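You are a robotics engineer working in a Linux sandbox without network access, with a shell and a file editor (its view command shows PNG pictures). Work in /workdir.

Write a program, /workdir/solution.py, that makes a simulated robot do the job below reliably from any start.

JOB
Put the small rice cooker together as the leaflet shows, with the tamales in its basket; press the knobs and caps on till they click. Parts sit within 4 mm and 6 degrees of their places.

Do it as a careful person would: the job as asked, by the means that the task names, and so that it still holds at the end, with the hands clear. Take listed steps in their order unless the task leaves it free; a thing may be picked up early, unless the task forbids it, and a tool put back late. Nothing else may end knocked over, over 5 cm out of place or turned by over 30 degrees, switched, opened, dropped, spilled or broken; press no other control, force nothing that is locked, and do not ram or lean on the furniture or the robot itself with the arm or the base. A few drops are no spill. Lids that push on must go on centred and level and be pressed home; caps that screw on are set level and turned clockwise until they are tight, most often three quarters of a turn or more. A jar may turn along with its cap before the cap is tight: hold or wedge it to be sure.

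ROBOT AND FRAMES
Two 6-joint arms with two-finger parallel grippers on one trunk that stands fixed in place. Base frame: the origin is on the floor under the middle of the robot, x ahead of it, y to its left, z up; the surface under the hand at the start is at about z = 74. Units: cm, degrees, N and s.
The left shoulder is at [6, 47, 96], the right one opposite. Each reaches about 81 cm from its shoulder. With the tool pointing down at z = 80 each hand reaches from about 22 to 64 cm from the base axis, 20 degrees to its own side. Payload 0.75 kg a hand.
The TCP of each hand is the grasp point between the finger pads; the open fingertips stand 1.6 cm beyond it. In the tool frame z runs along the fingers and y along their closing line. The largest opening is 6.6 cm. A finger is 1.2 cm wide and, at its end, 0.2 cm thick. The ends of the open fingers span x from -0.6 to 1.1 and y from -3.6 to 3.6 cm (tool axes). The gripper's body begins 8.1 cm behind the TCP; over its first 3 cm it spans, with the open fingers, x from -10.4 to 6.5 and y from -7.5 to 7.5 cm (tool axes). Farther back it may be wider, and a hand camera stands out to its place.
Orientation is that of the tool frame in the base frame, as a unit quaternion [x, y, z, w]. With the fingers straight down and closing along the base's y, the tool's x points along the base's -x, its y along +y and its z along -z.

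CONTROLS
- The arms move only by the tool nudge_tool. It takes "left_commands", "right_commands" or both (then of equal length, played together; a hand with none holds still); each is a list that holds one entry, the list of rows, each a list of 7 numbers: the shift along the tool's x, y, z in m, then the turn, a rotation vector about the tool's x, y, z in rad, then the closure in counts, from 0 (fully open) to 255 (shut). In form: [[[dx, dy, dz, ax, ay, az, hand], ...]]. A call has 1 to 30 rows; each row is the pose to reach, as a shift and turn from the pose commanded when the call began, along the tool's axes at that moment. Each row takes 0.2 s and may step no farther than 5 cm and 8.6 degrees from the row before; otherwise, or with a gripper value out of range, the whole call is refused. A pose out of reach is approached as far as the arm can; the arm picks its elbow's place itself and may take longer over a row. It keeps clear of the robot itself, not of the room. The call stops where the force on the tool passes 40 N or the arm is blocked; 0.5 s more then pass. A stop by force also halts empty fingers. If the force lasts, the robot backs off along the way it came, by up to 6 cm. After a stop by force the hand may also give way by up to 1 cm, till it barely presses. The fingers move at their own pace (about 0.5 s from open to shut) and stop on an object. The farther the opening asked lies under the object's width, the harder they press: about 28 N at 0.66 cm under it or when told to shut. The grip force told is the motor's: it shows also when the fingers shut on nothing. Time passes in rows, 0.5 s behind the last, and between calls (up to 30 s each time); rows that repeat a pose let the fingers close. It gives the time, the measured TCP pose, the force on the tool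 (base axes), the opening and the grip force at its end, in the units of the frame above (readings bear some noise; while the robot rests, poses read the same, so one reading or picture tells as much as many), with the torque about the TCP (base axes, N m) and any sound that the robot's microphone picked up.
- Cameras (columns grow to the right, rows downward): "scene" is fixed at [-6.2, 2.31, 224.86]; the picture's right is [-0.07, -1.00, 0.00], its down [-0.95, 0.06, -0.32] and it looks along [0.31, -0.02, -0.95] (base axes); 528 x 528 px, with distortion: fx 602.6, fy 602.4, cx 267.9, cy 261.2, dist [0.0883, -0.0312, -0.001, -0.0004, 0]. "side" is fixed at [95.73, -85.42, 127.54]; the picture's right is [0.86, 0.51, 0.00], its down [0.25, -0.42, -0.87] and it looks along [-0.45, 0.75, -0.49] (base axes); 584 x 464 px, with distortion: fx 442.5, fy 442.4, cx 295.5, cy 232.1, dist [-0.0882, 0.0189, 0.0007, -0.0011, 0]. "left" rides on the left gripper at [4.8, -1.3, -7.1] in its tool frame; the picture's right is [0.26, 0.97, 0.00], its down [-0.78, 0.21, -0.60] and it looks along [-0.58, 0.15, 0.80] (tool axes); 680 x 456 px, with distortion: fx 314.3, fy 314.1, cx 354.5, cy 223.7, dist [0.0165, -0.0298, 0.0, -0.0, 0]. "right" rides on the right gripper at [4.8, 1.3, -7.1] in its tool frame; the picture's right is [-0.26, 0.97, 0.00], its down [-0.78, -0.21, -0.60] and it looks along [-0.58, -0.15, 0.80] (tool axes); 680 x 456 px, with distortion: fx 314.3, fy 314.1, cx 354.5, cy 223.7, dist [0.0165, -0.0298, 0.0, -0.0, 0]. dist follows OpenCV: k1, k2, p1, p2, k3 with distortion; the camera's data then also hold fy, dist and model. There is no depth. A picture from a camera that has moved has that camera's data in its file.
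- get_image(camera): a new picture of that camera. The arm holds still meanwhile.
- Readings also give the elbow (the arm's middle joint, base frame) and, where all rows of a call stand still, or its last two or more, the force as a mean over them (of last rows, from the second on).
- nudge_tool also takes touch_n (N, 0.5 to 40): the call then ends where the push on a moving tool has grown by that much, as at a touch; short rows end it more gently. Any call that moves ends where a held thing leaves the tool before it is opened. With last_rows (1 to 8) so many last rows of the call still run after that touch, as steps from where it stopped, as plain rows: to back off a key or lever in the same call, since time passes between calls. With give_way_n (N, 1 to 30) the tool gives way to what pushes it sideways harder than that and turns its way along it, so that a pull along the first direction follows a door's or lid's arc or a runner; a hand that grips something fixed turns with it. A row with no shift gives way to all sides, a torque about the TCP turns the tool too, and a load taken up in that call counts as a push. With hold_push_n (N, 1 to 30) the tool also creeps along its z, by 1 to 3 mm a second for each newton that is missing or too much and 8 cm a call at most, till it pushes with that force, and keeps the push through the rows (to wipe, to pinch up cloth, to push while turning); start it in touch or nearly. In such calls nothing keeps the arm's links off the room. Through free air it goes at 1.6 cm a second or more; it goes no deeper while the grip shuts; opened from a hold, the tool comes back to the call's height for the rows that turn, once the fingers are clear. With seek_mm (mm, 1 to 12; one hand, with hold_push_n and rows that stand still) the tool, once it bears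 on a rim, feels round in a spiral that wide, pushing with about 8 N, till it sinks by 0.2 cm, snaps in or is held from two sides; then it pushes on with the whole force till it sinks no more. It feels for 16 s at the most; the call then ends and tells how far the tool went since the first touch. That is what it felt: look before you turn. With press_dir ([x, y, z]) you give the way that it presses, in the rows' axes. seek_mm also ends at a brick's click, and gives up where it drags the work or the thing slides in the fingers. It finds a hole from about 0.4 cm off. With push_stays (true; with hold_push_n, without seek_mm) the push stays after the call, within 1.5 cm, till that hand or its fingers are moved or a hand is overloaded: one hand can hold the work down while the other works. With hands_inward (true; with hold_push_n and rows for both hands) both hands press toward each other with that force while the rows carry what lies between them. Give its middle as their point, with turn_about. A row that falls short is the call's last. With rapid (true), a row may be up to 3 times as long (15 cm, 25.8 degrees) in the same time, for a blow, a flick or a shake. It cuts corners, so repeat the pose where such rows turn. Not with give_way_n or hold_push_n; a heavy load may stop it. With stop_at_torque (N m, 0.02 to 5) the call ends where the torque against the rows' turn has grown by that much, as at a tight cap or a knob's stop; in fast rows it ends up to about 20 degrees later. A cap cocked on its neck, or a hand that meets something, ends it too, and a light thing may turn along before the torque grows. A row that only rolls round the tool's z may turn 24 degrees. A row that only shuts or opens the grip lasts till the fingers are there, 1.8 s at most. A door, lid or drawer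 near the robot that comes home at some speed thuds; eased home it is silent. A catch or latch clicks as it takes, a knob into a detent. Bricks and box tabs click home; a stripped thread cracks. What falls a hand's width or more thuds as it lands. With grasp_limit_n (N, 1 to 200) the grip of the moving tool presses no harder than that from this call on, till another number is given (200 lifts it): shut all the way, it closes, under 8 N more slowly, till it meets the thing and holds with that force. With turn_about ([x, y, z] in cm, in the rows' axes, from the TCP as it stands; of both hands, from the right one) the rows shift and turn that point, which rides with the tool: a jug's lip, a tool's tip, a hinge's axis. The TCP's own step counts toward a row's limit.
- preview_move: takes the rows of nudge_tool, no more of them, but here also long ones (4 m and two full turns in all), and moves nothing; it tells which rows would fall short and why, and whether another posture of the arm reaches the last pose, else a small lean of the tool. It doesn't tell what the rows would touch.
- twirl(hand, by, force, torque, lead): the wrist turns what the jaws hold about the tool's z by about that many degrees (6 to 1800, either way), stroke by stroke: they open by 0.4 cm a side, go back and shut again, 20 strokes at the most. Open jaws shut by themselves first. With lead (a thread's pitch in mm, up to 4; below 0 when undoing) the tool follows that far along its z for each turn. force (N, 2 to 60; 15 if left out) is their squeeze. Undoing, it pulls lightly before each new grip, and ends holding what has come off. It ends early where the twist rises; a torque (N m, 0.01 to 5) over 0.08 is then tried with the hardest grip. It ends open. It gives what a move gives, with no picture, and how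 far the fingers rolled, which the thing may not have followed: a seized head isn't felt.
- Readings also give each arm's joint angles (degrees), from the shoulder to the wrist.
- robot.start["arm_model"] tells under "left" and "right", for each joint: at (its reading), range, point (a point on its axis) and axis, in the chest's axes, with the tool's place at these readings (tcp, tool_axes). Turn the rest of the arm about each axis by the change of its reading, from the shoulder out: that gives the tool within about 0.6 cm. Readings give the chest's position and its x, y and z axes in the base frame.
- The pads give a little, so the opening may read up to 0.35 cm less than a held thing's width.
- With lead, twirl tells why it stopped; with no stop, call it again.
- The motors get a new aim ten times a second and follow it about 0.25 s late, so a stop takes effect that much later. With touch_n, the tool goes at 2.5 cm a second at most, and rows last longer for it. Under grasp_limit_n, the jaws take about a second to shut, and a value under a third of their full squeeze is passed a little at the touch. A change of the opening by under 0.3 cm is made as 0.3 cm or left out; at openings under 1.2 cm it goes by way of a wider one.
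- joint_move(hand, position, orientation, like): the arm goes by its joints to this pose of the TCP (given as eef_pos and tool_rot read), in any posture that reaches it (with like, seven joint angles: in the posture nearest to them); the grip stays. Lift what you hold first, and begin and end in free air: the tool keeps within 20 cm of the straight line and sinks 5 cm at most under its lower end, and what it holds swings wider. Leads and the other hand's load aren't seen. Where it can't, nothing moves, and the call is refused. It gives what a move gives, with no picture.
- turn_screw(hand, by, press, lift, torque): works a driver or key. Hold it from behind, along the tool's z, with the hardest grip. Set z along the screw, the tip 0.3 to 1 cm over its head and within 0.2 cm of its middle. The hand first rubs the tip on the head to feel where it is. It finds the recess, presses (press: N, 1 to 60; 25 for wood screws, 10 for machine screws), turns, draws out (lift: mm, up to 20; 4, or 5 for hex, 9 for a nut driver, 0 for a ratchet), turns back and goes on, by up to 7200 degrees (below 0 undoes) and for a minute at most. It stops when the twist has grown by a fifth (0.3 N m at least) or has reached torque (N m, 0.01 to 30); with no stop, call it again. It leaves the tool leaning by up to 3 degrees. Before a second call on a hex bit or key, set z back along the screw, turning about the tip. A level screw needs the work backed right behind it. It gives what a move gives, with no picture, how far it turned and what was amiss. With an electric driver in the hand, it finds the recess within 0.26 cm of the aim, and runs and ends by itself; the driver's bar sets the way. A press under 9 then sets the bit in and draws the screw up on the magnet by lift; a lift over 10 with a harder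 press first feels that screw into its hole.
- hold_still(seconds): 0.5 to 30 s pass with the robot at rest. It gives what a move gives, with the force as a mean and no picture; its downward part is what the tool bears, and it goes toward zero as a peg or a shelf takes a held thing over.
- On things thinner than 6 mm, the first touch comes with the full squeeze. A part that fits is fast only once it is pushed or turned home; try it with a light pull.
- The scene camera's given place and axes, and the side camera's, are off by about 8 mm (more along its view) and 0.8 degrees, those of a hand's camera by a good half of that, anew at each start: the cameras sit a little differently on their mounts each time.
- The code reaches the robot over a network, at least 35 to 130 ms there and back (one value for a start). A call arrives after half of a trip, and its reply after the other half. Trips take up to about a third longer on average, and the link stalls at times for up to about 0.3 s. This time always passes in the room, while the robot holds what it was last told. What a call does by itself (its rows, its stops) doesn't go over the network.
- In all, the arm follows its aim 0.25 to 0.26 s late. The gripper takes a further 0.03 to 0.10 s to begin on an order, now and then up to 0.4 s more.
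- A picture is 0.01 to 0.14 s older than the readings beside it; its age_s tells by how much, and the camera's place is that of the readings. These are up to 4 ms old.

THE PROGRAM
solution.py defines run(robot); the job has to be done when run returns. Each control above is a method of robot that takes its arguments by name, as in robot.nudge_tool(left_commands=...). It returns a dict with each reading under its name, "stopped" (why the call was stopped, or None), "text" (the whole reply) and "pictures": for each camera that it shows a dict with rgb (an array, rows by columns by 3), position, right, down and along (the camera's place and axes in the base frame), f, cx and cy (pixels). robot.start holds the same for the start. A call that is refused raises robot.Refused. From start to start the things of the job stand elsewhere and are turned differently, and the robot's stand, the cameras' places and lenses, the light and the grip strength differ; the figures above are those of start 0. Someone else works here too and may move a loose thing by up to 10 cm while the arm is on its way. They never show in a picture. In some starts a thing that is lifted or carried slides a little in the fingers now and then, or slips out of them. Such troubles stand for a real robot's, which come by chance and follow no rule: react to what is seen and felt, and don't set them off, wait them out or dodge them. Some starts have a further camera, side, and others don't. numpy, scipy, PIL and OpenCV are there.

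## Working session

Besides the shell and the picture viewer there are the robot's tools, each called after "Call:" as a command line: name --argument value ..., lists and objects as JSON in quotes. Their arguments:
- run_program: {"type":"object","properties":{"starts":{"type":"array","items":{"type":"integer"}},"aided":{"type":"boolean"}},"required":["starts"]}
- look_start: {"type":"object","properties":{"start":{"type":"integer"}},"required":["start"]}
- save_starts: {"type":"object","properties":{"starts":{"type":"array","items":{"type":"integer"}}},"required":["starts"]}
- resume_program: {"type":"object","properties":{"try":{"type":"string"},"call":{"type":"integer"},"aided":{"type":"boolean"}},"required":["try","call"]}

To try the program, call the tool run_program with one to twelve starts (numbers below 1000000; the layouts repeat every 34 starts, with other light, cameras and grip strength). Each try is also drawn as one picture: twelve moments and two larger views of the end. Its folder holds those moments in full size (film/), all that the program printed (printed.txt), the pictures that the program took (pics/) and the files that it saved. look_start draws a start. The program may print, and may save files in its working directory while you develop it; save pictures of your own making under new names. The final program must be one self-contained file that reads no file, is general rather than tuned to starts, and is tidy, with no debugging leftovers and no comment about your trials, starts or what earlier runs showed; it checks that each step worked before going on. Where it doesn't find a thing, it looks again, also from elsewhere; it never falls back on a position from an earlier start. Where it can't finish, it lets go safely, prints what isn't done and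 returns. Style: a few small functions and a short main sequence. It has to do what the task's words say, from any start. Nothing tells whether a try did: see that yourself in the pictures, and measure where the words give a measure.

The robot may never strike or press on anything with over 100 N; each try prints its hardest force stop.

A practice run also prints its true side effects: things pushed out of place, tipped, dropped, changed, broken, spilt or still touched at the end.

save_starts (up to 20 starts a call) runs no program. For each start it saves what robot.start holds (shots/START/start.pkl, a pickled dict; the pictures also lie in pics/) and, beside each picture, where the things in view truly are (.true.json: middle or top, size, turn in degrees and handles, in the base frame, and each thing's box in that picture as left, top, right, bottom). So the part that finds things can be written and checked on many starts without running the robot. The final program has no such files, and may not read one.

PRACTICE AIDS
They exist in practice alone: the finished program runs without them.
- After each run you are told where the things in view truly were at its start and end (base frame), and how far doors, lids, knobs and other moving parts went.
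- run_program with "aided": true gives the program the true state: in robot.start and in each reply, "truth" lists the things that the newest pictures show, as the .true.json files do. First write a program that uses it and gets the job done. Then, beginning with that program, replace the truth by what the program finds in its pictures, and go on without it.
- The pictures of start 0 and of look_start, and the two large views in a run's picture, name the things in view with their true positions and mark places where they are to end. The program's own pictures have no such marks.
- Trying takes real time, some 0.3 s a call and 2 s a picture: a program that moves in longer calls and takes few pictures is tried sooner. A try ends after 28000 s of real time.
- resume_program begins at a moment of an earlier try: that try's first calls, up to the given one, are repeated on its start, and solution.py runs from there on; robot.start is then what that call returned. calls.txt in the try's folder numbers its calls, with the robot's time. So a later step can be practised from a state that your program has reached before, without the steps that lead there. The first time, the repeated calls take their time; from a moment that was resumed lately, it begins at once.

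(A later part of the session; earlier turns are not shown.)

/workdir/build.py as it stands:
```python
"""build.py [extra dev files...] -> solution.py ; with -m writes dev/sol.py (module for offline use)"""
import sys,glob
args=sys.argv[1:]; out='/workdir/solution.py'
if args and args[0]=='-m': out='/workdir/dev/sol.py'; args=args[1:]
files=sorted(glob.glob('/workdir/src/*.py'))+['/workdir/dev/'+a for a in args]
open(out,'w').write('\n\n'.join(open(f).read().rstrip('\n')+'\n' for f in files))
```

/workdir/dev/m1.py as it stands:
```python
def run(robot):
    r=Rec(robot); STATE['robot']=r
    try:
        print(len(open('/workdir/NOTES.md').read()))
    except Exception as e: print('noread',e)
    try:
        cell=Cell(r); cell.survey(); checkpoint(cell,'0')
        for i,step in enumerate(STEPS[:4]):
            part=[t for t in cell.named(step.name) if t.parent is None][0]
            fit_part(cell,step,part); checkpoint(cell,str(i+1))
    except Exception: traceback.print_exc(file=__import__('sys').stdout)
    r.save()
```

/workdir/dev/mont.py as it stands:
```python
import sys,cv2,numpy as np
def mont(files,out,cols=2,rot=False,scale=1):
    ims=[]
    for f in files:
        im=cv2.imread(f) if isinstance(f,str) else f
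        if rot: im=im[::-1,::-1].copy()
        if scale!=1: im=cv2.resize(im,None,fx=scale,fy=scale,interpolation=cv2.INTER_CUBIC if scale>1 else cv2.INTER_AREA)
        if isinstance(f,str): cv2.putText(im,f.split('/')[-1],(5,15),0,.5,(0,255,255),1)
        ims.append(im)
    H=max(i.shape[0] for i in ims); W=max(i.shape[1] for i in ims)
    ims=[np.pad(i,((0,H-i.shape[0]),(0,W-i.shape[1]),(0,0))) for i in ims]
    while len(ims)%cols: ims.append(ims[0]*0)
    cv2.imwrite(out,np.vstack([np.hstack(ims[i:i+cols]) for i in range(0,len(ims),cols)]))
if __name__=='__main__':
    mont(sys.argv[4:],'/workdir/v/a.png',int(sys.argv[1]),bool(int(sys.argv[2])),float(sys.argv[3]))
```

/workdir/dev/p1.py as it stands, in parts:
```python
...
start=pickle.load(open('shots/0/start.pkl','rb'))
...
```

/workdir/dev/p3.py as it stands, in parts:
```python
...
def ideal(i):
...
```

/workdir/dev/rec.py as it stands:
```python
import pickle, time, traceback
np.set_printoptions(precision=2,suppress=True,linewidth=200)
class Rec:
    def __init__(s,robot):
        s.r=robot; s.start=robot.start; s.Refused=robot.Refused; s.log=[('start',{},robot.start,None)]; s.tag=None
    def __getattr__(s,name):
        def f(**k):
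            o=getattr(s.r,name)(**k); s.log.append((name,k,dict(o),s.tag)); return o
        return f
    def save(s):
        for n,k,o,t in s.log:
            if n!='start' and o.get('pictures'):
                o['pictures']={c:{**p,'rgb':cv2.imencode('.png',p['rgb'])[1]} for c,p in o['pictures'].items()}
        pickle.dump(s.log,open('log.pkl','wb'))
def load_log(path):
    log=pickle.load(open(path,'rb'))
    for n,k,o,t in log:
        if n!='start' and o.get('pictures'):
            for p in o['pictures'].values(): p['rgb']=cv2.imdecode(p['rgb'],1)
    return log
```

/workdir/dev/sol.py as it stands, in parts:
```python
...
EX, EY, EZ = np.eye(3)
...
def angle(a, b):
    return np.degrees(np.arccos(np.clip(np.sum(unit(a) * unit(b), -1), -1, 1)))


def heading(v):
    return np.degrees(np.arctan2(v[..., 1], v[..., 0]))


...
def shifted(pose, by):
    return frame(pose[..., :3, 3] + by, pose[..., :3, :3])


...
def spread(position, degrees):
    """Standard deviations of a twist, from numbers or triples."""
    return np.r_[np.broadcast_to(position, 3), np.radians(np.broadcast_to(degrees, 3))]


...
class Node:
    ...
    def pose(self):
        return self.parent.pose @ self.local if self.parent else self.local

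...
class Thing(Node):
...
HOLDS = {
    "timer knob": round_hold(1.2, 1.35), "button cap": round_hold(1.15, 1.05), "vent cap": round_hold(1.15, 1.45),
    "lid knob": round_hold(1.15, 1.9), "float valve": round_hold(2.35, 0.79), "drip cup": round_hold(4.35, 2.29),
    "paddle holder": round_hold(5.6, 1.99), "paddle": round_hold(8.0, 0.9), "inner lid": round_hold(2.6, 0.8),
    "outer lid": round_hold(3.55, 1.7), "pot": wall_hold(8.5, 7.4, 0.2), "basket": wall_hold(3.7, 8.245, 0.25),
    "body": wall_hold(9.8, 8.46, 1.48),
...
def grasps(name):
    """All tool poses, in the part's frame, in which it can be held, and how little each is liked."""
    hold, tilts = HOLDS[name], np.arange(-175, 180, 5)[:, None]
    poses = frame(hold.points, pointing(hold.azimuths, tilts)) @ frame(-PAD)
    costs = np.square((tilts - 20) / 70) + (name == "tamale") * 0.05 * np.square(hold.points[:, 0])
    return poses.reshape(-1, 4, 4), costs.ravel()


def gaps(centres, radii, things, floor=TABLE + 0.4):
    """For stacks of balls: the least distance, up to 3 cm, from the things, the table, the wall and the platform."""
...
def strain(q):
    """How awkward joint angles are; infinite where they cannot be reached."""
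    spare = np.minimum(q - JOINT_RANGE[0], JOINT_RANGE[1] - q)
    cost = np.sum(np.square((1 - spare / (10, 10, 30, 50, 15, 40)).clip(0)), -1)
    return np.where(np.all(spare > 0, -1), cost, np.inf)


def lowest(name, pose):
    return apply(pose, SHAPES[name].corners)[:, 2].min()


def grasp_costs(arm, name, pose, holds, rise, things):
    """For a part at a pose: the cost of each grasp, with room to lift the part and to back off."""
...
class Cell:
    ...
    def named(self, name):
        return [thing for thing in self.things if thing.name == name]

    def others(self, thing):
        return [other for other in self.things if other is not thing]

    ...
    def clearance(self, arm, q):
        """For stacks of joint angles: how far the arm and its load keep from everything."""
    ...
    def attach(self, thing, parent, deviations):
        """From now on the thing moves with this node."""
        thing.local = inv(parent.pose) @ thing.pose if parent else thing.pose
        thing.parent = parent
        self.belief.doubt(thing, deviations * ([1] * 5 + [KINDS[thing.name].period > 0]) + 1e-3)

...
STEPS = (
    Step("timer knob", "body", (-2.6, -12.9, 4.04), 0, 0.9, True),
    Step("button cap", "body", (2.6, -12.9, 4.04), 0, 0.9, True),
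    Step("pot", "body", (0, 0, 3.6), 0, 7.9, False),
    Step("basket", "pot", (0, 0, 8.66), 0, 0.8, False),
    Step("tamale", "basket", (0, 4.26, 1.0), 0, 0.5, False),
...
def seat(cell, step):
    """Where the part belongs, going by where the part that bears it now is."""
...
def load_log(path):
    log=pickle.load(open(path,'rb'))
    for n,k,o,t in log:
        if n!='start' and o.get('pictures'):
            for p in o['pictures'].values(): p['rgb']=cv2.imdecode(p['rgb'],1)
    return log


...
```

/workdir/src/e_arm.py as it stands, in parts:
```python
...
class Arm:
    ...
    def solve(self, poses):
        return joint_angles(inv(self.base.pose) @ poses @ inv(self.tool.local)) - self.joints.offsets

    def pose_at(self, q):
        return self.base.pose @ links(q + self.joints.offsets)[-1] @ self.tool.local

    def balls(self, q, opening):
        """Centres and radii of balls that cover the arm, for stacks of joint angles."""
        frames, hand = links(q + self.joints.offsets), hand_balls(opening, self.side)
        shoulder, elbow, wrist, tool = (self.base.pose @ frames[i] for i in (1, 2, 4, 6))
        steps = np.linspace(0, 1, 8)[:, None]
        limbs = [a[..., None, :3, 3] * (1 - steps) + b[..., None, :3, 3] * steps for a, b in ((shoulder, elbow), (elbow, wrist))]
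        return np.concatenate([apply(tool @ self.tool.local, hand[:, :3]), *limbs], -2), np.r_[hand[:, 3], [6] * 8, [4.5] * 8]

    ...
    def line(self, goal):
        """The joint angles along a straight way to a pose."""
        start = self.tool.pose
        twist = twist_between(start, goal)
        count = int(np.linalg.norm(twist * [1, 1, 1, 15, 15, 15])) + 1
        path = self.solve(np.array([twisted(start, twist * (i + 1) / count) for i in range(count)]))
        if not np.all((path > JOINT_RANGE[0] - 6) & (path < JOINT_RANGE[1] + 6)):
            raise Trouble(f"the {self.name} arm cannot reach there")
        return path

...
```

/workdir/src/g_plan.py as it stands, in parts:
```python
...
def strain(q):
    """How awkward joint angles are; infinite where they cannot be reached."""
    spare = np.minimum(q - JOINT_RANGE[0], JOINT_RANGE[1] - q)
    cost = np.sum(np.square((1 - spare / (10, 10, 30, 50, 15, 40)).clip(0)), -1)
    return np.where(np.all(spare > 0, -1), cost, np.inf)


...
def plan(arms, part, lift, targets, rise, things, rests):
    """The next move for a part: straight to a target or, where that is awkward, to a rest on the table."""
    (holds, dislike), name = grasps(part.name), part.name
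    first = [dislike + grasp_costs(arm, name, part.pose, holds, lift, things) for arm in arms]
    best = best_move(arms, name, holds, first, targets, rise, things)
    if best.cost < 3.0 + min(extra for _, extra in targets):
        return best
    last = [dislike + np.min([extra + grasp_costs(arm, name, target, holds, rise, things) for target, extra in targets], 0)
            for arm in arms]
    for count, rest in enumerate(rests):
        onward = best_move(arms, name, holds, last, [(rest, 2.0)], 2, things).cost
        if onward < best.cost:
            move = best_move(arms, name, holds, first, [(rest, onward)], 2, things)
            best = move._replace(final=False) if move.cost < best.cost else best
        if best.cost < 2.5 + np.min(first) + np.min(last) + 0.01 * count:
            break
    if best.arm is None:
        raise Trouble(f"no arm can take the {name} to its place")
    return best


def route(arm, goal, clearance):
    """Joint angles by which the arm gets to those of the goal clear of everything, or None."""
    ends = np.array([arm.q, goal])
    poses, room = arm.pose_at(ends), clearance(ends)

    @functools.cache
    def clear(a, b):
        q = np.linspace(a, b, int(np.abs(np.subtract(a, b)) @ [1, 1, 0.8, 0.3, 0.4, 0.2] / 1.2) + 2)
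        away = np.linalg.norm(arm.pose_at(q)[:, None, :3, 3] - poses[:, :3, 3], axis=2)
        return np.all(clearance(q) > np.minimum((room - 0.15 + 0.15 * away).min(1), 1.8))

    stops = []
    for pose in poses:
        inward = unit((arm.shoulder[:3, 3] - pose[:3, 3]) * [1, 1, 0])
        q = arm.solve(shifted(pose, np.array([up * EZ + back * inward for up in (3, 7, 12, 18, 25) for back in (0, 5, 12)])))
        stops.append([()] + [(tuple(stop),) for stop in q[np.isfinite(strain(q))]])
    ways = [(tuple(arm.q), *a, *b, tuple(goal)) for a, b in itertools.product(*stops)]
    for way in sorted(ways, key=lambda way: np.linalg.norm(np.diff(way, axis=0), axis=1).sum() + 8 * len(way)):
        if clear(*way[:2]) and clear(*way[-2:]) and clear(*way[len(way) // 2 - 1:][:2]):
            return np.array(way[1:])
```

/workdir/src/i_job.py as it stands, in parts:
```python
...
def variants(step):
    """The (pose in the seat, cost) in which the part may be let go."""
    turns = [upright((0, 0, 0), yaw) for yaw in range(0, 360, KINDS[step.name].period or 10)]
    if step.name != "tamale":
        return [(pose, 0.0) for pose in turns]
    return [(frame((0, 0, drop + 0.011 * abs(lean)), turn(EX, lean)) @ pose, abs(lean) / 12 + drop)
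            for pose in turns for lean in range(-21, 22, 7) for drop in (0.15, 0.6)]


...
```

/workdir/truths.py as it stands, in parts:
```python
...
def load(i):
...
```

```bash
cd /workdir; python - <<'E'
p='/workdir/src/i_job.py'; s=open(p).read()
s=s.replace('''    if step.name != "tamale":
        return [(pose, 0.0) for pose in turns]
''','''    if step.name != "tamale":
        return [(shifted(pose, 0.9 * EZ * (step.name == "pot")), 0.0) for pose in turns]
''')
open(p,'w').write(s)
p='/workdir/src/g_plan.py'; s=open(p).read()
old=s[s.index("    @functools.cache\n    def clear"):s.index("    stops = []")]
new='''    @functools.cache
    def margin(a, b):
        """The least clearance on a leg, leaving out where it is as tight as at the nearby end of the way."""
        q = np.linspace(a, b, int(np.abs(np.subtract(a, b)) @ [1, 1, 0.8, 0.3, 0.4, 0.2] / 1.2) + 2)
        away, free = np.linalg.norm(arm.pose_at(q)[:, None, :3, 3] - poses[:, :3, 3], axis=2), clearance(q)
        return np.where(free > (room - 0.2 + 0.15 * away).min(1), 3, free).min()

'''
s=s.replace(old,new)
old=s[s.index("    for way in sorted(ways"):]
new='''    ways.sort(key=lambda way: np.linalg.norm(np.diff(way, axis=0), axis=1).sum() + 8 * len(way))
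    for least, way in itertools.product((1.8, 1.0, 0.3), ways):
        if all(margin(*way[i:][:2]) > least for i in (0, -2, len(way) // 2 - 1)):
            return np.array(way[1:])
'''
s=s.replace(old,new)
open(p,'w').write(s)
E
python build.py -m rec.py dbg.py; cd dev; export OMP_NUM_THREADS=1; (timeout 550 python p3.py 0 1 5 8 9 11 14 15 16 18 19 20 21 > o1 2>&1 &  timeout 550 python p3.py 22 23 24 25 26 27 28 29 30 31 32 33 10 > o2 2>&1; wait); cat o1 o2 | sed 's/no arm can take the//; s/to its place//' | python -c "
import sys,re
for l in sys.stdin: print(re.sub(r'\w+:[LR][01]\.\d (?! ?FAIL)','',l),end='')"; cd ..; python -c "
from truths import *
for i in (2,7):
  print([(t['name'],t['centre'][:2],t['yaw']) for t in load(i) if t['name'] in('tamale','float valve','vent cap')])"
```

```text
0 tae:L2.8 tae:L2.0 moves 145 17s
1 tae:L2.9 moves 144 15s
5 tae:L2.5 tae:L2.2 moves 147 17s
8 tae:L2.7 moves 146 13s
9 tae:R3.0 moves 146 12s
11 tae:L2.6 moves 145 14s
14 tae:L4.3 pae:R3.8>R0.8 moves 156 19s
15 tae:R2.2 pae: FAIL( paddle ) moves 136 22s
16 tae:L2.8 tae:L2.0 moves 143 10s
18 moves 147 12s
19 tae:L2.5 moves 147 14s
20 bup: FAIL( button cap ) tae:L4.1 moves 133 31s
21 tae:L2.3 moves 146 14s
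22 tae:L3.3 tae:L2.9 tae:L5.0>L2.6 moves 150 16s
23 tae:R2.1 moves 147 15s
24 tae:L2.5 moves 147 13s
25 tae:L4.1 tae:L2.0 fle: FAIL( float valve ) moves 132 34s
26 tae:L2.4 pae:R3.4>R0.1 moves 154 17s
27 tae:L4.2 tae:L3.1 drp:R2.0>L0.0 pae:R4.2>R0.1 moves 160 18s
28 tae:L2.7 vep: FAIL( vent cap ) moves 137 29s
29 tae:L2.5 tae:L2.4 moves 145 11s
30 tae:L2.6 moves 143 13s
31 tae:R3.4 tae:L2.9 tae:L3.8>R1.4 drp:R2.1>L0.0 moves 162 19s
32 tae:L3.0 tae:L2.0 pae: FAIL( paddle ) moves 132 24s
33 tae:L2.6 moves 144 15s
10 tae:L2.5 moves 148 17s
[('tamale', [28.1, 23.5], -90.0), ('tamale', [33.2, 23.5], -90.0), ('tamale', [38.3, 23.5], -90.0), ('float valve', [59.4, 56.9], -89.0), ('vent cap', [27.6, -23.9], 117.0)]
[('tamale', [30.7, 17.5], 20.0), ('tamale', [38.2, 18.5], -90.0), ('tamale', [43.3, 18.5], -90.0), ('float valve', [62.6, 0.9], 132.0), ('vent cap', [60.3, -6.1], 105.0)]
```

```bash
cd /workdir; cat > dev/p4.py <<'E'
from p3 import *
def why(i,name,k=0):
    c=ideal(i); done=[]
    for step in STEPS:
        if step.name==name: break
        p=[t for t in c.named(step.name) if t.parent is None]
        if not p: c.things.append(Thing(step.name,seat(c,step))); continue
        p=p[0]; p.local=seat(c,step); c.attach(p,c.named('body')[0],spread(.1,1))
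    part=c.named(name)[k]; G,_=grasps(name); print(i,name,part.pose[:3,3],'tilt',part.tilt,'yaw',part.raw['yaw'],part.raw['size'])
    for a in c.arms:
        T=part.pose@G; ok=np.isfinite(strain(a.solve(T))+strain(a.solve(shifted(T,2*EZ))))&(T[:,2,2]<-.2)
        if not ok.any(): print('  ',a.name,'no IK'); continue
        cen,r=a.balls(a.solve(T[ok]),HOLDS[name].width+HOLDS[name].room); r-=.2*(r<.3); fl=min(lowest(name,part.pose),74.4)
        g=np.array([gaps(cen,r,[],fl)]+[gaps(cen,r,[t],0) for t in c.things]); b=g.min(0).argmax()
        print('  ',a.name,ok.sum(),'best',g[:,b].min().round(2),(['room']+[t.name for t in c.things])[g[:,b].argmin()],'az',heading(T[ok][b,:3,2]).round(),'tilt',angle(T[ok][b,:3,2],-EZ).round(),'direct',np.isfinite(grasp_costs(a,name,part.pose,G,2,c.others(part))).sum())
for a in [(2,'tamale'),(7,'float valve'),(7,'vent cap'),(15,'paddle'),(32,'paddle'),(20,'button cap'),(25,'float valve'),(28,'vent cap')]: why(*a)
E
cd dev; OMP_NUM_THREADS=1 python p4.py
```

```text
2 tamale [28.1 23.5 74.4] tilt 0 yaw -90.0 [8.0, 2.8, 2.3]
   left 279 best 0.0 room az -90.0 tilt 0.0 direct 0
   right 6 best -3.38 basket az 90.0 tilt 55.0 direct 0
7 float valve [62.6  0.9 74. ] tilt 0 yaw 132.0 [1.6, 1.6, 2.7]
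   left 6 best -2.07 body az -48.0 tilt 50.0 direct 0
   right no IK
7 vent cap [60.3 -6.1 74. ] tilt 0 yaw 105.0 [2.9, 2.9, 1.7]
   left no IK
   right 108 best -0.66 room az 75.0 tilt 60.0 direct 0
15 paddle [ 58.1 -58.1  74.4] tilt 90 yaw 38.0 [5.2, 1.8, 17.0]
   left no IK
   right 262 best 0.37 room az -0.0 tilt 10.0 direct 12
32 paddle [ 64.2 -44.2  74.4] tilt 90 yaw -82.0 [5.2, 1.8, 17.0]
   left no IK
   right 174 best 0.29 room az -0.0 tilt 25.0 direct 3
20 button cap [63.8 10.  74. ] tilt 0 yaw 106.0 [2.1, 2.1, 1.6]
   left 95 best -0.91 pot az -44.0 tilt 30.0 direct 0
   right no IK
25 float valve [54.05 39.   74.9 ] tilt 90 yaw -111.0 [1.6, 1.6, 2.7]
   left 421 best 0.25 room az -0.0 tilt 10.0 direct 10
   right no IK
28 vent cap [67.3 -8.8 74. ] tilt 0 yaw -33.0 [2.9, 2.9, 1.7]
   left no IK
   right 7 best -0.77 body az 47.0 tilt 60.0 direct 0
```

```bash
cd /workdir; python -c "
import pickle
s=pickle.load(open('shots/0/start.pkl','rb'))
m=s['arm_model']['left']
for j in (m['joints'] if 'joints' in m else m.items()): print(j)
print(s['left_joint angles'])
"; cd dev; python -c "
from p1 import *
print(arms[0].q)"
```

```text
('at', [41.82, 12.51, 0.0, 79.93, 0.01, 88.27, 41.78])
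('range', [[-175.0, 175.0], [-104.0, 70.0], [0.0, 0.0], [2.0, 178.0], [-175.0, 175.0], [-105.0, 126.0], [-175.0, 175.0]])
('point', [[6.0, 47.0, -4.8], [6.0, 47.0, 0.0], [6.0, 47.0, 0.0], [15.18, 38.79, 28.0], [30.07, 25.46, 27.15], [37.51, 18.8, 26.72], [37.41, 18.89, 16.25]])
('axis', [[0.0, 0.0, -1.0], [0.6668, 0.7452, 0.0], [0.0, 0.0, 0.0], [0.6668, 0.7452, 0.0], [-0.7445, 0.6662, 0.0426], [0.6668, 0.7452, -0.0002], [0.0094, -0.0082, 0.9999]])
('slides', [False, False, False, False, False, False, False])
('tcp', [37.33, 18.97, 6.75])
('tool_axes', [[-1.0, 0.0, 0.0086], [0.0001, 1.0, 0.0082], [-0.0086, 0.0082, -0.9999]])
[41.8, 12.5, 0.0, 79.9, 0.0, 88.3, 41.8]
[-41.84  23.68  68.74   0.04  88.23 -41.85]
```

```bash
cd /workdir; sed -i 's/JOINT_RANGE = np.array(.*/JOINT_RANGE = np.array([[-170, -85, 12, -171, 12, -171], [170, 81, 162, 171, 124, 171]])/; s/(path > JOINT_RANGE\[0\] - 6) & (path < JOINT_RANGE\[1\] + 6)/(path > JOINT_RANGE[0] - 4) \& (path < JOINT_RANGE[1] + 3)/' src/e_arm.py; sed -i 's/spare \/ (10, 10, 30, 50, 15, 40)/spare \/ (10, 6, 30, 50, 15, 40)/' src/g_plan.py; python build.py -m rec.py dbg.py; cd dev; OMP_NUM_THREADS=1 python p4.py; cd ..; python build.py rec.py dbg.py m1.py; git add -A >/dev/null; git commit -qm "planner, cell, job draft"
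```

```text
2 tamale [28.1 23.5 74.4] tilt 0 yaw -90.0 [8.0, 2.8, 2.3]
   left 282 best 0.0 room az -90.0 tilt 0.0 direct 0
   right 22 best -3.21 basket az 90.0 tilt 45.0 direct 0
7 float valve [62.6  0.9 74. ] tilt 0 yaw 132.0 [1.6, 1.6, 2.7]
   left 39 best -1.77 pot az -48.0 tilt 65.0 direct 0
   right 11 best -2.01 body az 52.0 tilt 55.0 direct 0
7 vent cap [60.3 -6.1 74. ] tilt 0 yaw 105.0 [2.9, 2.9, 1.7]
   left no IK
   right 146 best -0.66 room az 75.0 tilt 60.0 direct 0
15 paddle [ 58.1 -58.1  74.4] tilt 90 yaw 38.0 [5.2, 1.8, 17.0]
   left no IK
   right 294 best 0.39 room az -0.0 tilt 5.0 direct 15
32 paddle [ 64.2 -44.2  74.4] tilt 90 yaw -82.0 [5.2, 1.8, 17.0]
   left no IK
   right 206 best 0.31 room az -0.0 tilt 20.0 direct 6
20 button cap [63.8 10.  74. ] tilt 0 yaw 106.0 [2.1, 2.1, 1.6]
   left 129 best -0.51 pot az -54.0 tilt 30.0 direct 0
   right no IK
25 float valve [54.05 39.   74.9 ] tilt 90 yaw -111.0 [1.6, 1.6, 2.7]
   left 451 best 0.29 room az -0.0 tilt 5.0 direct 14
   right no IK
28 vent cap [67.3 -8.8 74. ] tilt 0 yaw -33.0 [2.9, 2.9, 1.7]
   left no IK
   right 46 best -0.77 body az 47.0 tilt 60.0 direct 0
bash: git: command not found
bash: git: command not found
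```

Call:
run_program --starts '[0]' --aided true

```text
start 0: the program ran to its end; ended at 233 s after 153 calls; force stops 0; side effects: none; picture: runs/009_start0/film.png
truly, at the start (base frame, cm): small cooker body middle [49.1, -0.1, 79.7], turned -90.0 degrees; small inner pot middle [55.4, 22.0, 79.1], turned -90.0 degrees; steamer basket middle [60.3, -22.9, 76.9], turned 95.0 degrees; tamale middle [30.8, 21.5, 75.5], turned -170.0 degrees; tamale middle [53.5, 47.7, 75.4], turned 60.0 degrees; tamale middle [42.1, 26.2, 75.5], turned -180.0 degrees; inner lid middle [36.1, -39.0, 77.0], turned 38.0 degrees; outer lid middle [35.6, 39.6, 76.3], turned 6.0 degrees; float valve middle [64.6, 36.8, 75.3], turned -113.0 degrees; drip cup middle [31.8, -23.0, 76.8], turned 86.0 degrees; paddle holder middle [41.5, -22.2, 77.4], turned -91.0 degrees; rice paddle middle [62.3, -42.9, 82.9], turned -174.0 degrees; lid knob middle [52.7, 37.7, 75.5], turned -125.0 degrees; vent cap middle [57.2, -55.6, 74.8], turned 123.0 degrees; timer knob middle [32.4, 4.5, 74.9], turned 115.0 degrees; button cap middle [60.4, 32.3, 75.2], turned -88.0 degrees
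truly, at the end (base frame, cm): small cooker body middle [49.1, -0.1, 79.7], turned -90.0 degrees; small inner pot middle [51.8, -0.4, 82.7], turned -177.0 degrees; steamer basket middle [51.8, -0.5, 89.1], turned 87.0 degrees; tamale middle [30.8, 21.5, 75.5], turned -170.0 degrees; tamale middle [53.5, 47.6, 75.4], turned 61.0 degrees; tamale middle [42.1, 26.2, 75.5], turned -180.0 degrees; inner lid middle [36.1, -39.0, 77.0], turned 38.0 degrees; outer lid middle [35.6, 39.6, 76.3], turned 6.0 degrees; float valve middle [64.6, 36.8, 75.3], turned -113.0 degrees; drip cup middle [31.8, -23.0, 76.8], turned 86.0 degrees; paddle holder middle [41.5, -22.2, 77.4], turned -91.0 degrees; rice paddle middle [62.3, -42.9, 82.9], turned -174.0 degrees; vent cap middle [57.2, -55.6, 74.8], turned 123.0 degrees; timer knob middle [38.9, 2.4, 78.9], turned 79.0 degrees; button cap middle [40.0, -4.1, 78.8], turned -28.0 degrees; lid mat middle [46.1, -32.5, 75.9], turned -87.0 degrees
.02, 0.08, 0.02]
right_opening: 6.59
right_finger_force: 0.1
right_joint angles: [30.6, -5.9, 0.0, 103.8, 18.1, 57.1, -37.6]
right_elbow: [8.4, -45.62, 126.5]
left joints allow a turn about the tool's z of: [120.0, -220.0]
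chest position: [0.0, 0.01, 96.01]
chest axes: [[1.0, 0.0, 0.0001], [0.0, 1.0, 0.0], [-0.0001, 0.0, 1.0]]
[124] down pot 0.00  off [0.33 0.04 0.55] t0.8 y0.0 | err [ 0.01 -0.02  0.1 ] T0 z4.0 hand [-0.09 -0.18  0.06] [ 1.5  0.8 -0.5]
[128] placed pot 0.70  off [ 0.21 -0.05  0.17] t0.3 y0.0 | err [-0.08 -0.06 -0.28] T0 z4.0
[128] checkpoint 3 t=203
[128] plan basket right 0.0 True tilt 20.0
[132] pick basket 0.73  | err [ 0.39  0.12 -0.11] T0
[134] pick basket 0.73  | err [ 0.38  0.13 -0.11] T0
[135] grip 0.22 28.4
[137] held basket 0.62  | err [0.08 0.19 0.25] T1 hand [-0.15  0.03  0.09] [-2.   1.1  0.1]
[142] held basket 0.64  | err [-0.17  0.28  0.07] T3 hand [-0.18  0.05  0.08] [-1.1  0.2 -0.2]
[142] over basket 0.48  off [-0.11  0.18  2.35] t1.6 y0.3 | err [-0.09  0.37  0.31] T3 z10.0 hand [-0.18  0.05  0.08] [-1.1  0.2 -0.2]
[146] held basket 0.63  | err [-0.09  0.25  0.06] T2 hand [-0.21  0.05  0.17] [-0.9 -0.4 -0.3]
[146] over basket 0.47  off [-0.02  0.13  1.34] t0.5 y0.2 | err [-0.01  0.33  0.3 ] T2 z9.4 hand [-0.21  0.05  0.17] [-0.9 -0.4 -0.3]
[147] before basket 0.00  off [-0.02 -0.06  1.22] t0.0 y0.1 hand [-0.21  0.05  0.17] [-0.9 -0.4 -0.3]
[148] press t: 229.9
left_eef_pos: [38.67, 22.5, 104.98]
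left_tool_rot: [0.499, 0.827, -0.132, 0.224]
left_contact_force: [-1.9, 1.8, -0.2]
left_mean force: [-2.38, 1.11, 0.17]
left_torque: [0.09, 0.13, -0.06]
left_opening: 2.46
left_finger_force: 0.0
left_joint angles: [29.4, -6.9, 0.0, 105.0, 18.5, 57.2, -39.5]
left_elbow: [8.01, 45.9, 126.49]
right_eef_pos: [49.67, -7.53, 92.01]
right_tool_rot: [0.075, 0.974, -0.018, 0.212]
right_contact_force: [7.4, 9.2, 5.1]
right_mean force: [9.91, 12.22, 0.88]
right_torque: [-0.06, 0.46, 0.0]
right_opening: 0.22
right_finger_force: 28.3
right_joint angles: [49.0, 41.6, 0.0, 56.7, -22.1, 69.6, 63.3]
right_elbow: [21.98, -28.61, 114.52]
right joints allow a turn about the tool's z of: [110.0, -230.0]
chest position: [0.0, 0.01, 96.01]
chest axes: [[1.0, 0.0, 0.0001], [0.0, 1.0, 0.0], [-0.0001, 0.0, 1.0]]
[149] down basket 0.00  off [-0.19  0.08  0.18] t1.2 y-0.2 | err [0.04 0.25 0.14] T1 z8.5 hand [-0.21  0.05  0.17] [-0.9 -0.4 -0.3]
[153] placed basket 0.64  off [-0.03  0.07 -0.03] t1.2 y-1.0 | err [0.06 0.08 0.03] T0 z8.6
[153] checkpoint 4 t=233
```

```bash
cd /workdir; grep -vE '^(left|right|chest)[_ ]' runs/009_start0/printed.txt | cut -c1-200 | head -100
```

```text
2884
[5] find body 0.66
[5] find basket 0.71
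[5] find pot 0.57
[5] find outer lid 0.71
[5] find inner lid 0.46
[37] find leaflet 0.72
[37] find drip cup 0.58
[37] find vent cap 0.61
[37] find button cap 0.66
[37] find float valve 0.48
[37] find paddle holder 0.67
[37] find lid knob 0.53
[37] find paddle 0.49
[37] find timer knob 0.55
[37] find tamale 0.66
[37] find paddle socket 0.58
[37] find valve socket 0.58
[37] find tamale 0.71
[37] find tamale 0.49
[37] checkpoint 0 t=60
[37] plan timer knob left 0.02 True tilt 15.0
[40] pick timer knob 0.49  | err [ 0.18  0.18 -0.07] T0
[44] pick timer knob 0.53  | err [ 0.29 -0.19 -0.05] T0
[47] grip 2.59 28.0
[49] held timer knob 0.53  | err [ 0.16 -0.14 -0.1 ] T2 hand [-0.01 -0.08 -0.07] [-0.7  3.2  0.3]
[54] held timer knob 0.49  | err [ 0.05 -0.05 -0.17] T2 hand [-0.04 -0.06 -0.04] [-1.1  4.1  3.7]
[54] over timer knob 0.56  off [-0.11 -0.05  2.08] t1.6 y0.0 | err [ 0.05 -0.05 -0.17] T2 z6.1 hand [-0.04 -0.06 -0.04] [-1.1  4.1  3.7]
[57] held timer knob 0.42  | err [ 0.02 -0.14 -0.17] T3 hand [-0.02 -0.09 -0.06] [-1.8  4.9 -0.8]
[57] over timer knob 0.45  off [ 0.01 -0.07  1.59] t1.2 y0.0 | err [ 0.02 -0.14 -0.17] T3 z5.6 hand [-0.02 -0.09 -0.06] [-1.8  4.9 -0.8]
[59] before timer knob 0.00  off [0.02 0.06 1.34] t0.5 y0.0 hand [-0.02 -0.09 -0.06] [-1.8  4.9 -0.8]
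[60] press t: 107.7
the left tool went since the first touch: [0.04, 0.11, -0.68]
heard: snap
stopped in row 3 (left hand): it sank and bears again, or is held from two sides; the commanded pose is now the measured one
[61] down timer knob 0.00  off [-0.06  0.08  0.05] t0.3 y0.0 | err [ 0.06 -0.09 -0.1 ] T3 z4.0 hand [-0.02 -0.09 -0.06] [-1.8  4.9 -0.8]
[65] placed timer knob 0.29  off [-0.02  0.01 -0.02] t0.4 y0.0 | err [-0.01 -0.02 -0.08] T0 z4.0
[65] checkpoint 1 t=112
[65] plan button cap left 0.09 True tilt 15.0
[71] pick button cap 0.70  | err [-0.4   0.11 -0.15] T0
[74] pick button cap 0.66  | err [-0.37  0.06 -0.15] T0
[75] grip 2.0 27.8
[77] held button cap 0.56  | err [-0.38  0.03 -0.09] T2 hand [-0.05 -0.04 -0.04] [ 0.6 -0.2 -0.1]
[83] held button cap 0.55  | err [-0.03 -0.04 -0.01] T1 hand [-0.03 -0.09 -0.11] [-0.6  3.9 -0.9]
[83] over button cap 0.57  off [ 0.09 -0.09  2.35] t3.9 y0.0 | err [-0.03 -0.04 -0.01] T1 z6.3 hand [-0.03 -0.09 -0.11] [-0.6  3.9 -0.9]
[88] held button cap 0.53  | err [-0.04 -0.04 -0.08] T4 hand [ 0.02 -0.09 -0.17] [-1.1  1.3 -3.2]
[88] over button cap 0.39  off [ 0.01 -0.13  1.68] t2.5 y0.0 | err [-0.04 -0.04 -0.08] T4 z5.6 hand [ 0.02 -0.09 -0.17] [-1.1  1.3 -3.2]
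[91] before button cap 0.00  off [-0.01  0.18  1.28] t0.3 y0.0 hand [ 0.02 -0.09 -0.17] [-1.1  1.3 -3.2]
[92] press t: 157.8
the left tool went since the first touch: [0.48, -0.57, -0.84]
stopped in row 3 (left hand): it sank and bears again, or is held from two sides; the commanded pose is now the measured one
[93] down button cap 0.00  off [1.37 1.2  0.12] t4.3 y0.0 | err [ 0.08 -0.16 -0.04] T3 z4.0 hand [ 0.02 -0.09 -0.17] [-1.1  1.3 -3.2]
[97] placed button cap 0.14  off [-0.  0. -0.] t0.0 y0.0 | err [-1.08  1.28 -0.06] T0 z4.0
[97] checkpoint 2 t=162
[97] plan pot left 0.02 True tilt 30.0
[102] pick pot 0.72  | err [-0.21  0.16  0.05] T0
[105] pick pot 0.62  | err [-0.31  0.03  0.06] T0
[106] grip 0.24 27.9
[108] held pot 0.60  | err [-0.38  0.01  0.11] T1 hand [-0.22 -0.12  0.02] [ 1.1 -0.7 -2.1]
[113] held pot 0.63  | err [-0.1   0.06  0.05] T1 hand [-0.08 -0.15  0.05] [2.  0.2 0.1]
[113] over pot 0.57  off [-0.42  0.47 10.2 ] t1.3 y0.0 | err [-0.1   0.06  0.05] T1 z13.4 hand [-0.08 -0.15  0.05] [2.  0.2 0.1]
[117] held pot 0.65  | err [-0.06  0.14  0.07] T1 hand [-0.09 -0.18  0.06] [ 1.5  0.8 -0.5]
[117] over pot 0.41  off [-0.14  0.13  9.42] t0.6 y0.0 | err [-0.06  0.14  0.07] T1 z12.9 hand [-0.09 -0.18  0.06] [ 1.5  0.8 -0.5]
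[121] in pot 0.00  off [0.1  0.08 7.93] t0.3 y0.0 hand [-0.09 -0.18  0.06] [ 1.5  0.8 -0.5]
[122] before pot 0.00  off [ 0.11 -0.09  1.51] t0.1 y0.0 hand [-0.09 -0.18  0.06] [ 1.5  0.8 -0.5]
[123] press t: 198.6
[124] down pot 0.00  off [0.33 0.04 0.55] t0.8 y0.0 | err [ 0.01 -0.02  0.1 ] T0 z4.0 hand [-0.09 -0.18  0.06] [ 1.5  0.8 -0.5]
[128] placed pot 0.70  off [ 0.21 -0.05  0.17] t0.3 y0.0 | err [-0.08 -0.06 -0.28] T0 z4.0
[128] checkpoint 3 t=203
[128] plan basket right 0.0 True tilt 20.0
[132] pick basket 0.73  | err [ 0.39  0.12 -0.11] T0
[134] pick basket 0.73  | err [ 0.38  0.13 -0.11] T0
[135] grip 0.22 28.4
[137] held basket 0.62  | err [0.08 0.19 0.25] T1 hand [-0.15  0.03  0.09] [-2.   1.1  0.1]
[142] held basket 0.64  | err [-0.17  0.28  0.07] T3 hand [-0.18  0.05  0.08] [-1.1  0.2 -0.2]
[142] over basket 0.48  off [-0.11  0.18  2.35] t1.6 y0.3 | err [-0.09  0.37  0.31] T3 z10.0 hand [-0.18  0.05  0.08] [-1.1  0.2 -0.2]
[146] held basket 0.63  | err [-0.09  0.25  0.06] T2 hand [-0.21  0.05  0.17] [-0.9 -0.4 -0.3]
[146] over basket 0.47  off [-0.02  0.13  1.34] t0.5 y0.2 | err [-0.01  0.33  0.3 ] T2 z9.4 hand [-0.21  0.05  0.17] [-0.9 -0.4 -0.3]
[147] before basket 0.00  off [-0.02 -0.06  1.22] t0.0 y0.1 hand [-0.21  0.05  0.17] [-0.9 -0.4 -0.3]
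[148] press t: 229.9
[149] down basket 0.00  off [-0.19  0.08  0.18] t1.2 y-0.2 | err [0.04 0.25 0.14] T1 z8.5 hand [-0.21  0.05  0.17] [-0.9 -0.4 -0.3]
[153] placed basket 0.64  off [-0.03  0.07 -0.03] t1.2 y-1.0 | err [0.06 0.08 0.03] T0 z8.6
[153] checkpoint 4 t=233
```

View /workdir/runs/009_start0/film.png

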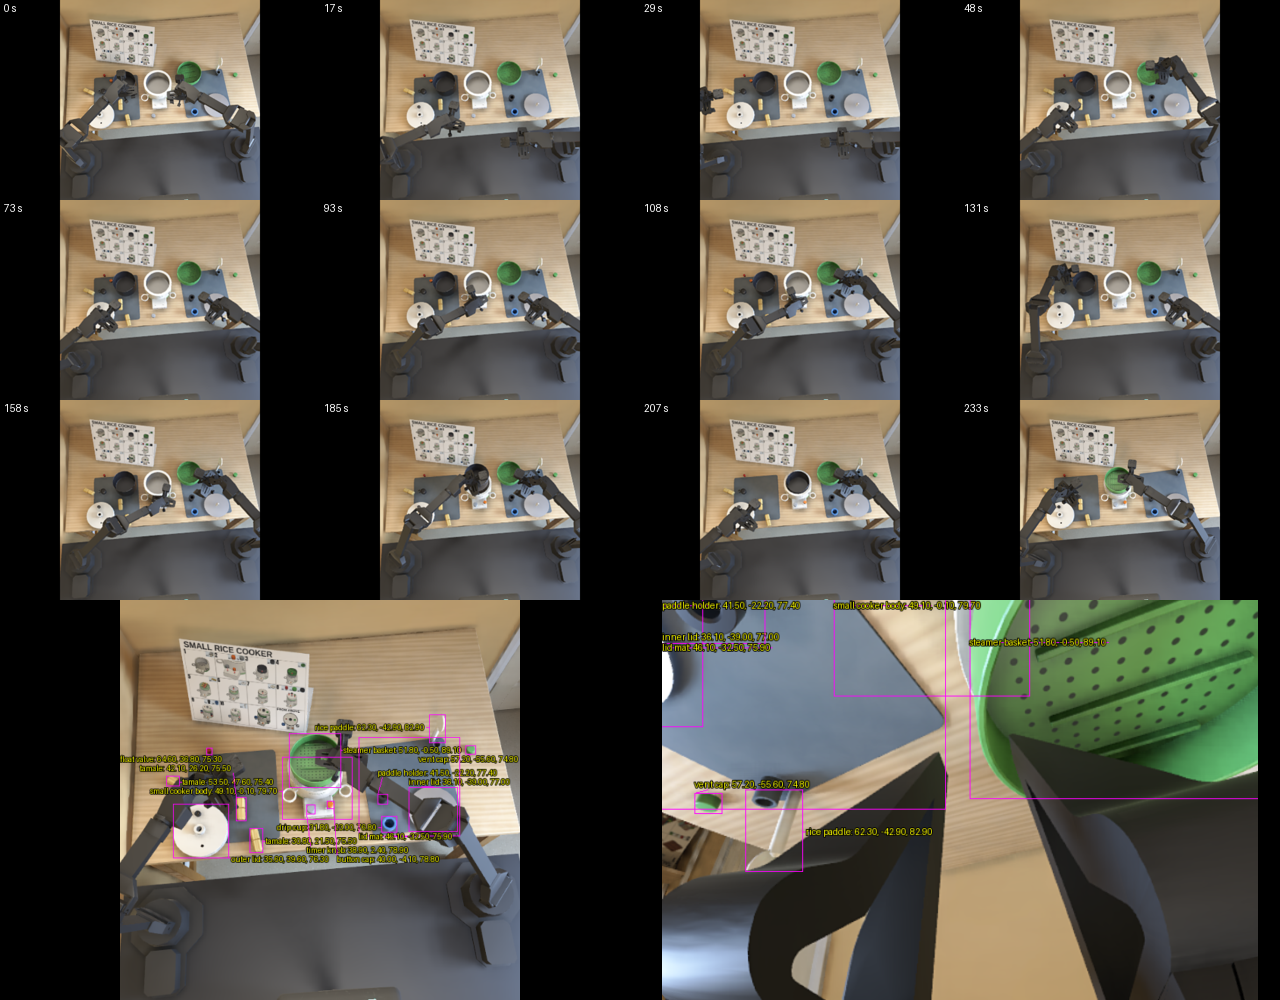

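```bash
cd /workdir; python dev/mont.py 1 0 1 runs/009_start0/d057_over.jpg runs/009_start0/d088_over.jpg runs/009_start0/d065_placed.jpg; cd dev; python - <<'E'
from off import *
log=load_log('../runs/009_start0/log.pkl')
for i in list(range(55,64))+list(range(84,96)):
    n,k,o,t=log[i]
    if n=='nudge_tool':
        rows=np.array(k['left_commands'][0]) if 'left_commands' in k else None
        print(i,o['t'],np.array(o['left_eef_pos']),np.array(o['left_contact_force']),o['left_opening'],np.array(o['left_joint angles'])[[0,1,3,4,5,6]],None if rows is None else (len(rows),rows[-1,:3]*100),{a:b for a,b in k.items() if 'comm' not in a and a!='press_dir'})
print([k for k in log[60][2] if not k.startswith(('left','right'))], log[60][2].get('heard'))
E
```

```text
55 97.3 [39.16  3.24 81.03] [ 6.1 -9.3 -3.5] 2.59 [ 58.7  46.2  68.  -18.2  62.6  87.1] (5, array([-0.19, -0.35, -1.4 ])) {}
58 99.9 [39.2   3.32 80.68] [-5.  10.1  1.3] 2.59 [ 59.   46.8  67.9 -19.5  62.8  87.7] (5, array([0.69, 0.51, 2.16])) {}
59 100.8 [39.25  3.19 80.76] [-5.7  9.8  1.1] 2.59 [ 59.1  47.2  67.  -19.8  63.6  87.3] (2, array([ 0.01, -0.09, -0.06])) {}
60 107.7 [39.27  3.3  79.48] [-2.1  7.2 -4.1] 2.59 [ 59.   48.2  67.8 -20.1  61.7  88. ] (3, array([0., 0., 0.])) {'hold_push_n': 28, 'seek_mm': 4}
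62 109.8 [39.28  3.29 79.5 ] [-1.5  2.5 -0.4] 4.29 [ 59.1  48.2  67.7 -20.1  61.8  88.1] (2, array([0., 0., 0.])) {}
63 112.0 [37.76  2.65 84.7 ] [ 0.8  0.2 -3.5] 4.29 [ 60.7  42.7  67.3 -19.1  67.2  87.8] (8, array([-0.4 , -0.49, -7.16])) {}
84 144.1 [39.31 -1.91 81.03] [  7.8 -12.4  -2.7] 2.0 [ 59.1  49.6  61.4 -12.1  56.8  44.6] (5, array([-0.25, -0.19, -1.31])) {}
85 145.6 [39.31 -1.93 80.51] [-4.2  7.8  1.6] 2.0 [ 59.2  49.8  62.1 -12.3  55.5  44.9] (5, array([1.26, 0.38, 2.49])) {}
86 147.4 [39.26 -2.15 81.06] [-0.7  1.5 -3.4] 2.0 [ 59.3  49.6  61.2 -12.2  56.5  44.3] (6, array([-1.61, -0.64, -3.  ])) {}
89 149.8 [39.47 -2.14 80.8 ] [-6.  10.5  1.1] 2.0 [58.6 51.2 58.3 -9.9 59.1 43.1] (5, array([1.1 , 0.69, 2.75])) {}
90 150.8 [39.41 -2.29 80.61] [-6.2 11.1  2. ] 2.0 [58.6 51.9 57.2 -9.3 60.1 42.1] (2, array([ 0.04, -0.09,  0.1 ])) {}
91 152.3 [39.62 -2.19 80.67] [ 5.2 -8.3 -4. ] 2.0 [ 58.6  51.7  57.6 -10.2  59.6  42.8] (5, array([-0.97, -0.21, -2.24])) {}
92 157.8 [40.59 -3.41 79.47] [-0.9  2.6  2.9] 2.0 [ 58.9  53.7  57.  -12.5  54.5  45. ] (3, array([0., 0., 0.])) {'hold_push_n': 28, 'seek_mm': 4}
94 159.9 [40.55 -3.48 79.5 ] [ 2.  -3.7  0.3] 3.67 [ 58.9  53.6  56.9 -12.4  54.5  45. ] (2, array([0., 0., 0.])) {}
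95 161.9 [38.77 -2.51 82.54] [  7.  -11.6  -3.7] 3.7 [ 59.8  48.2  61.2 -11.6  57.5  45.3] (7, array([ 0.52, -0.23, -4.92])) {}
['stopped', 'text', 't', 'the left tool went since the first touch', 'chest position', 'chest axes', 'heard', 'stopped in row 3 (left hand)', 'truth', 'pictures'] snap
```

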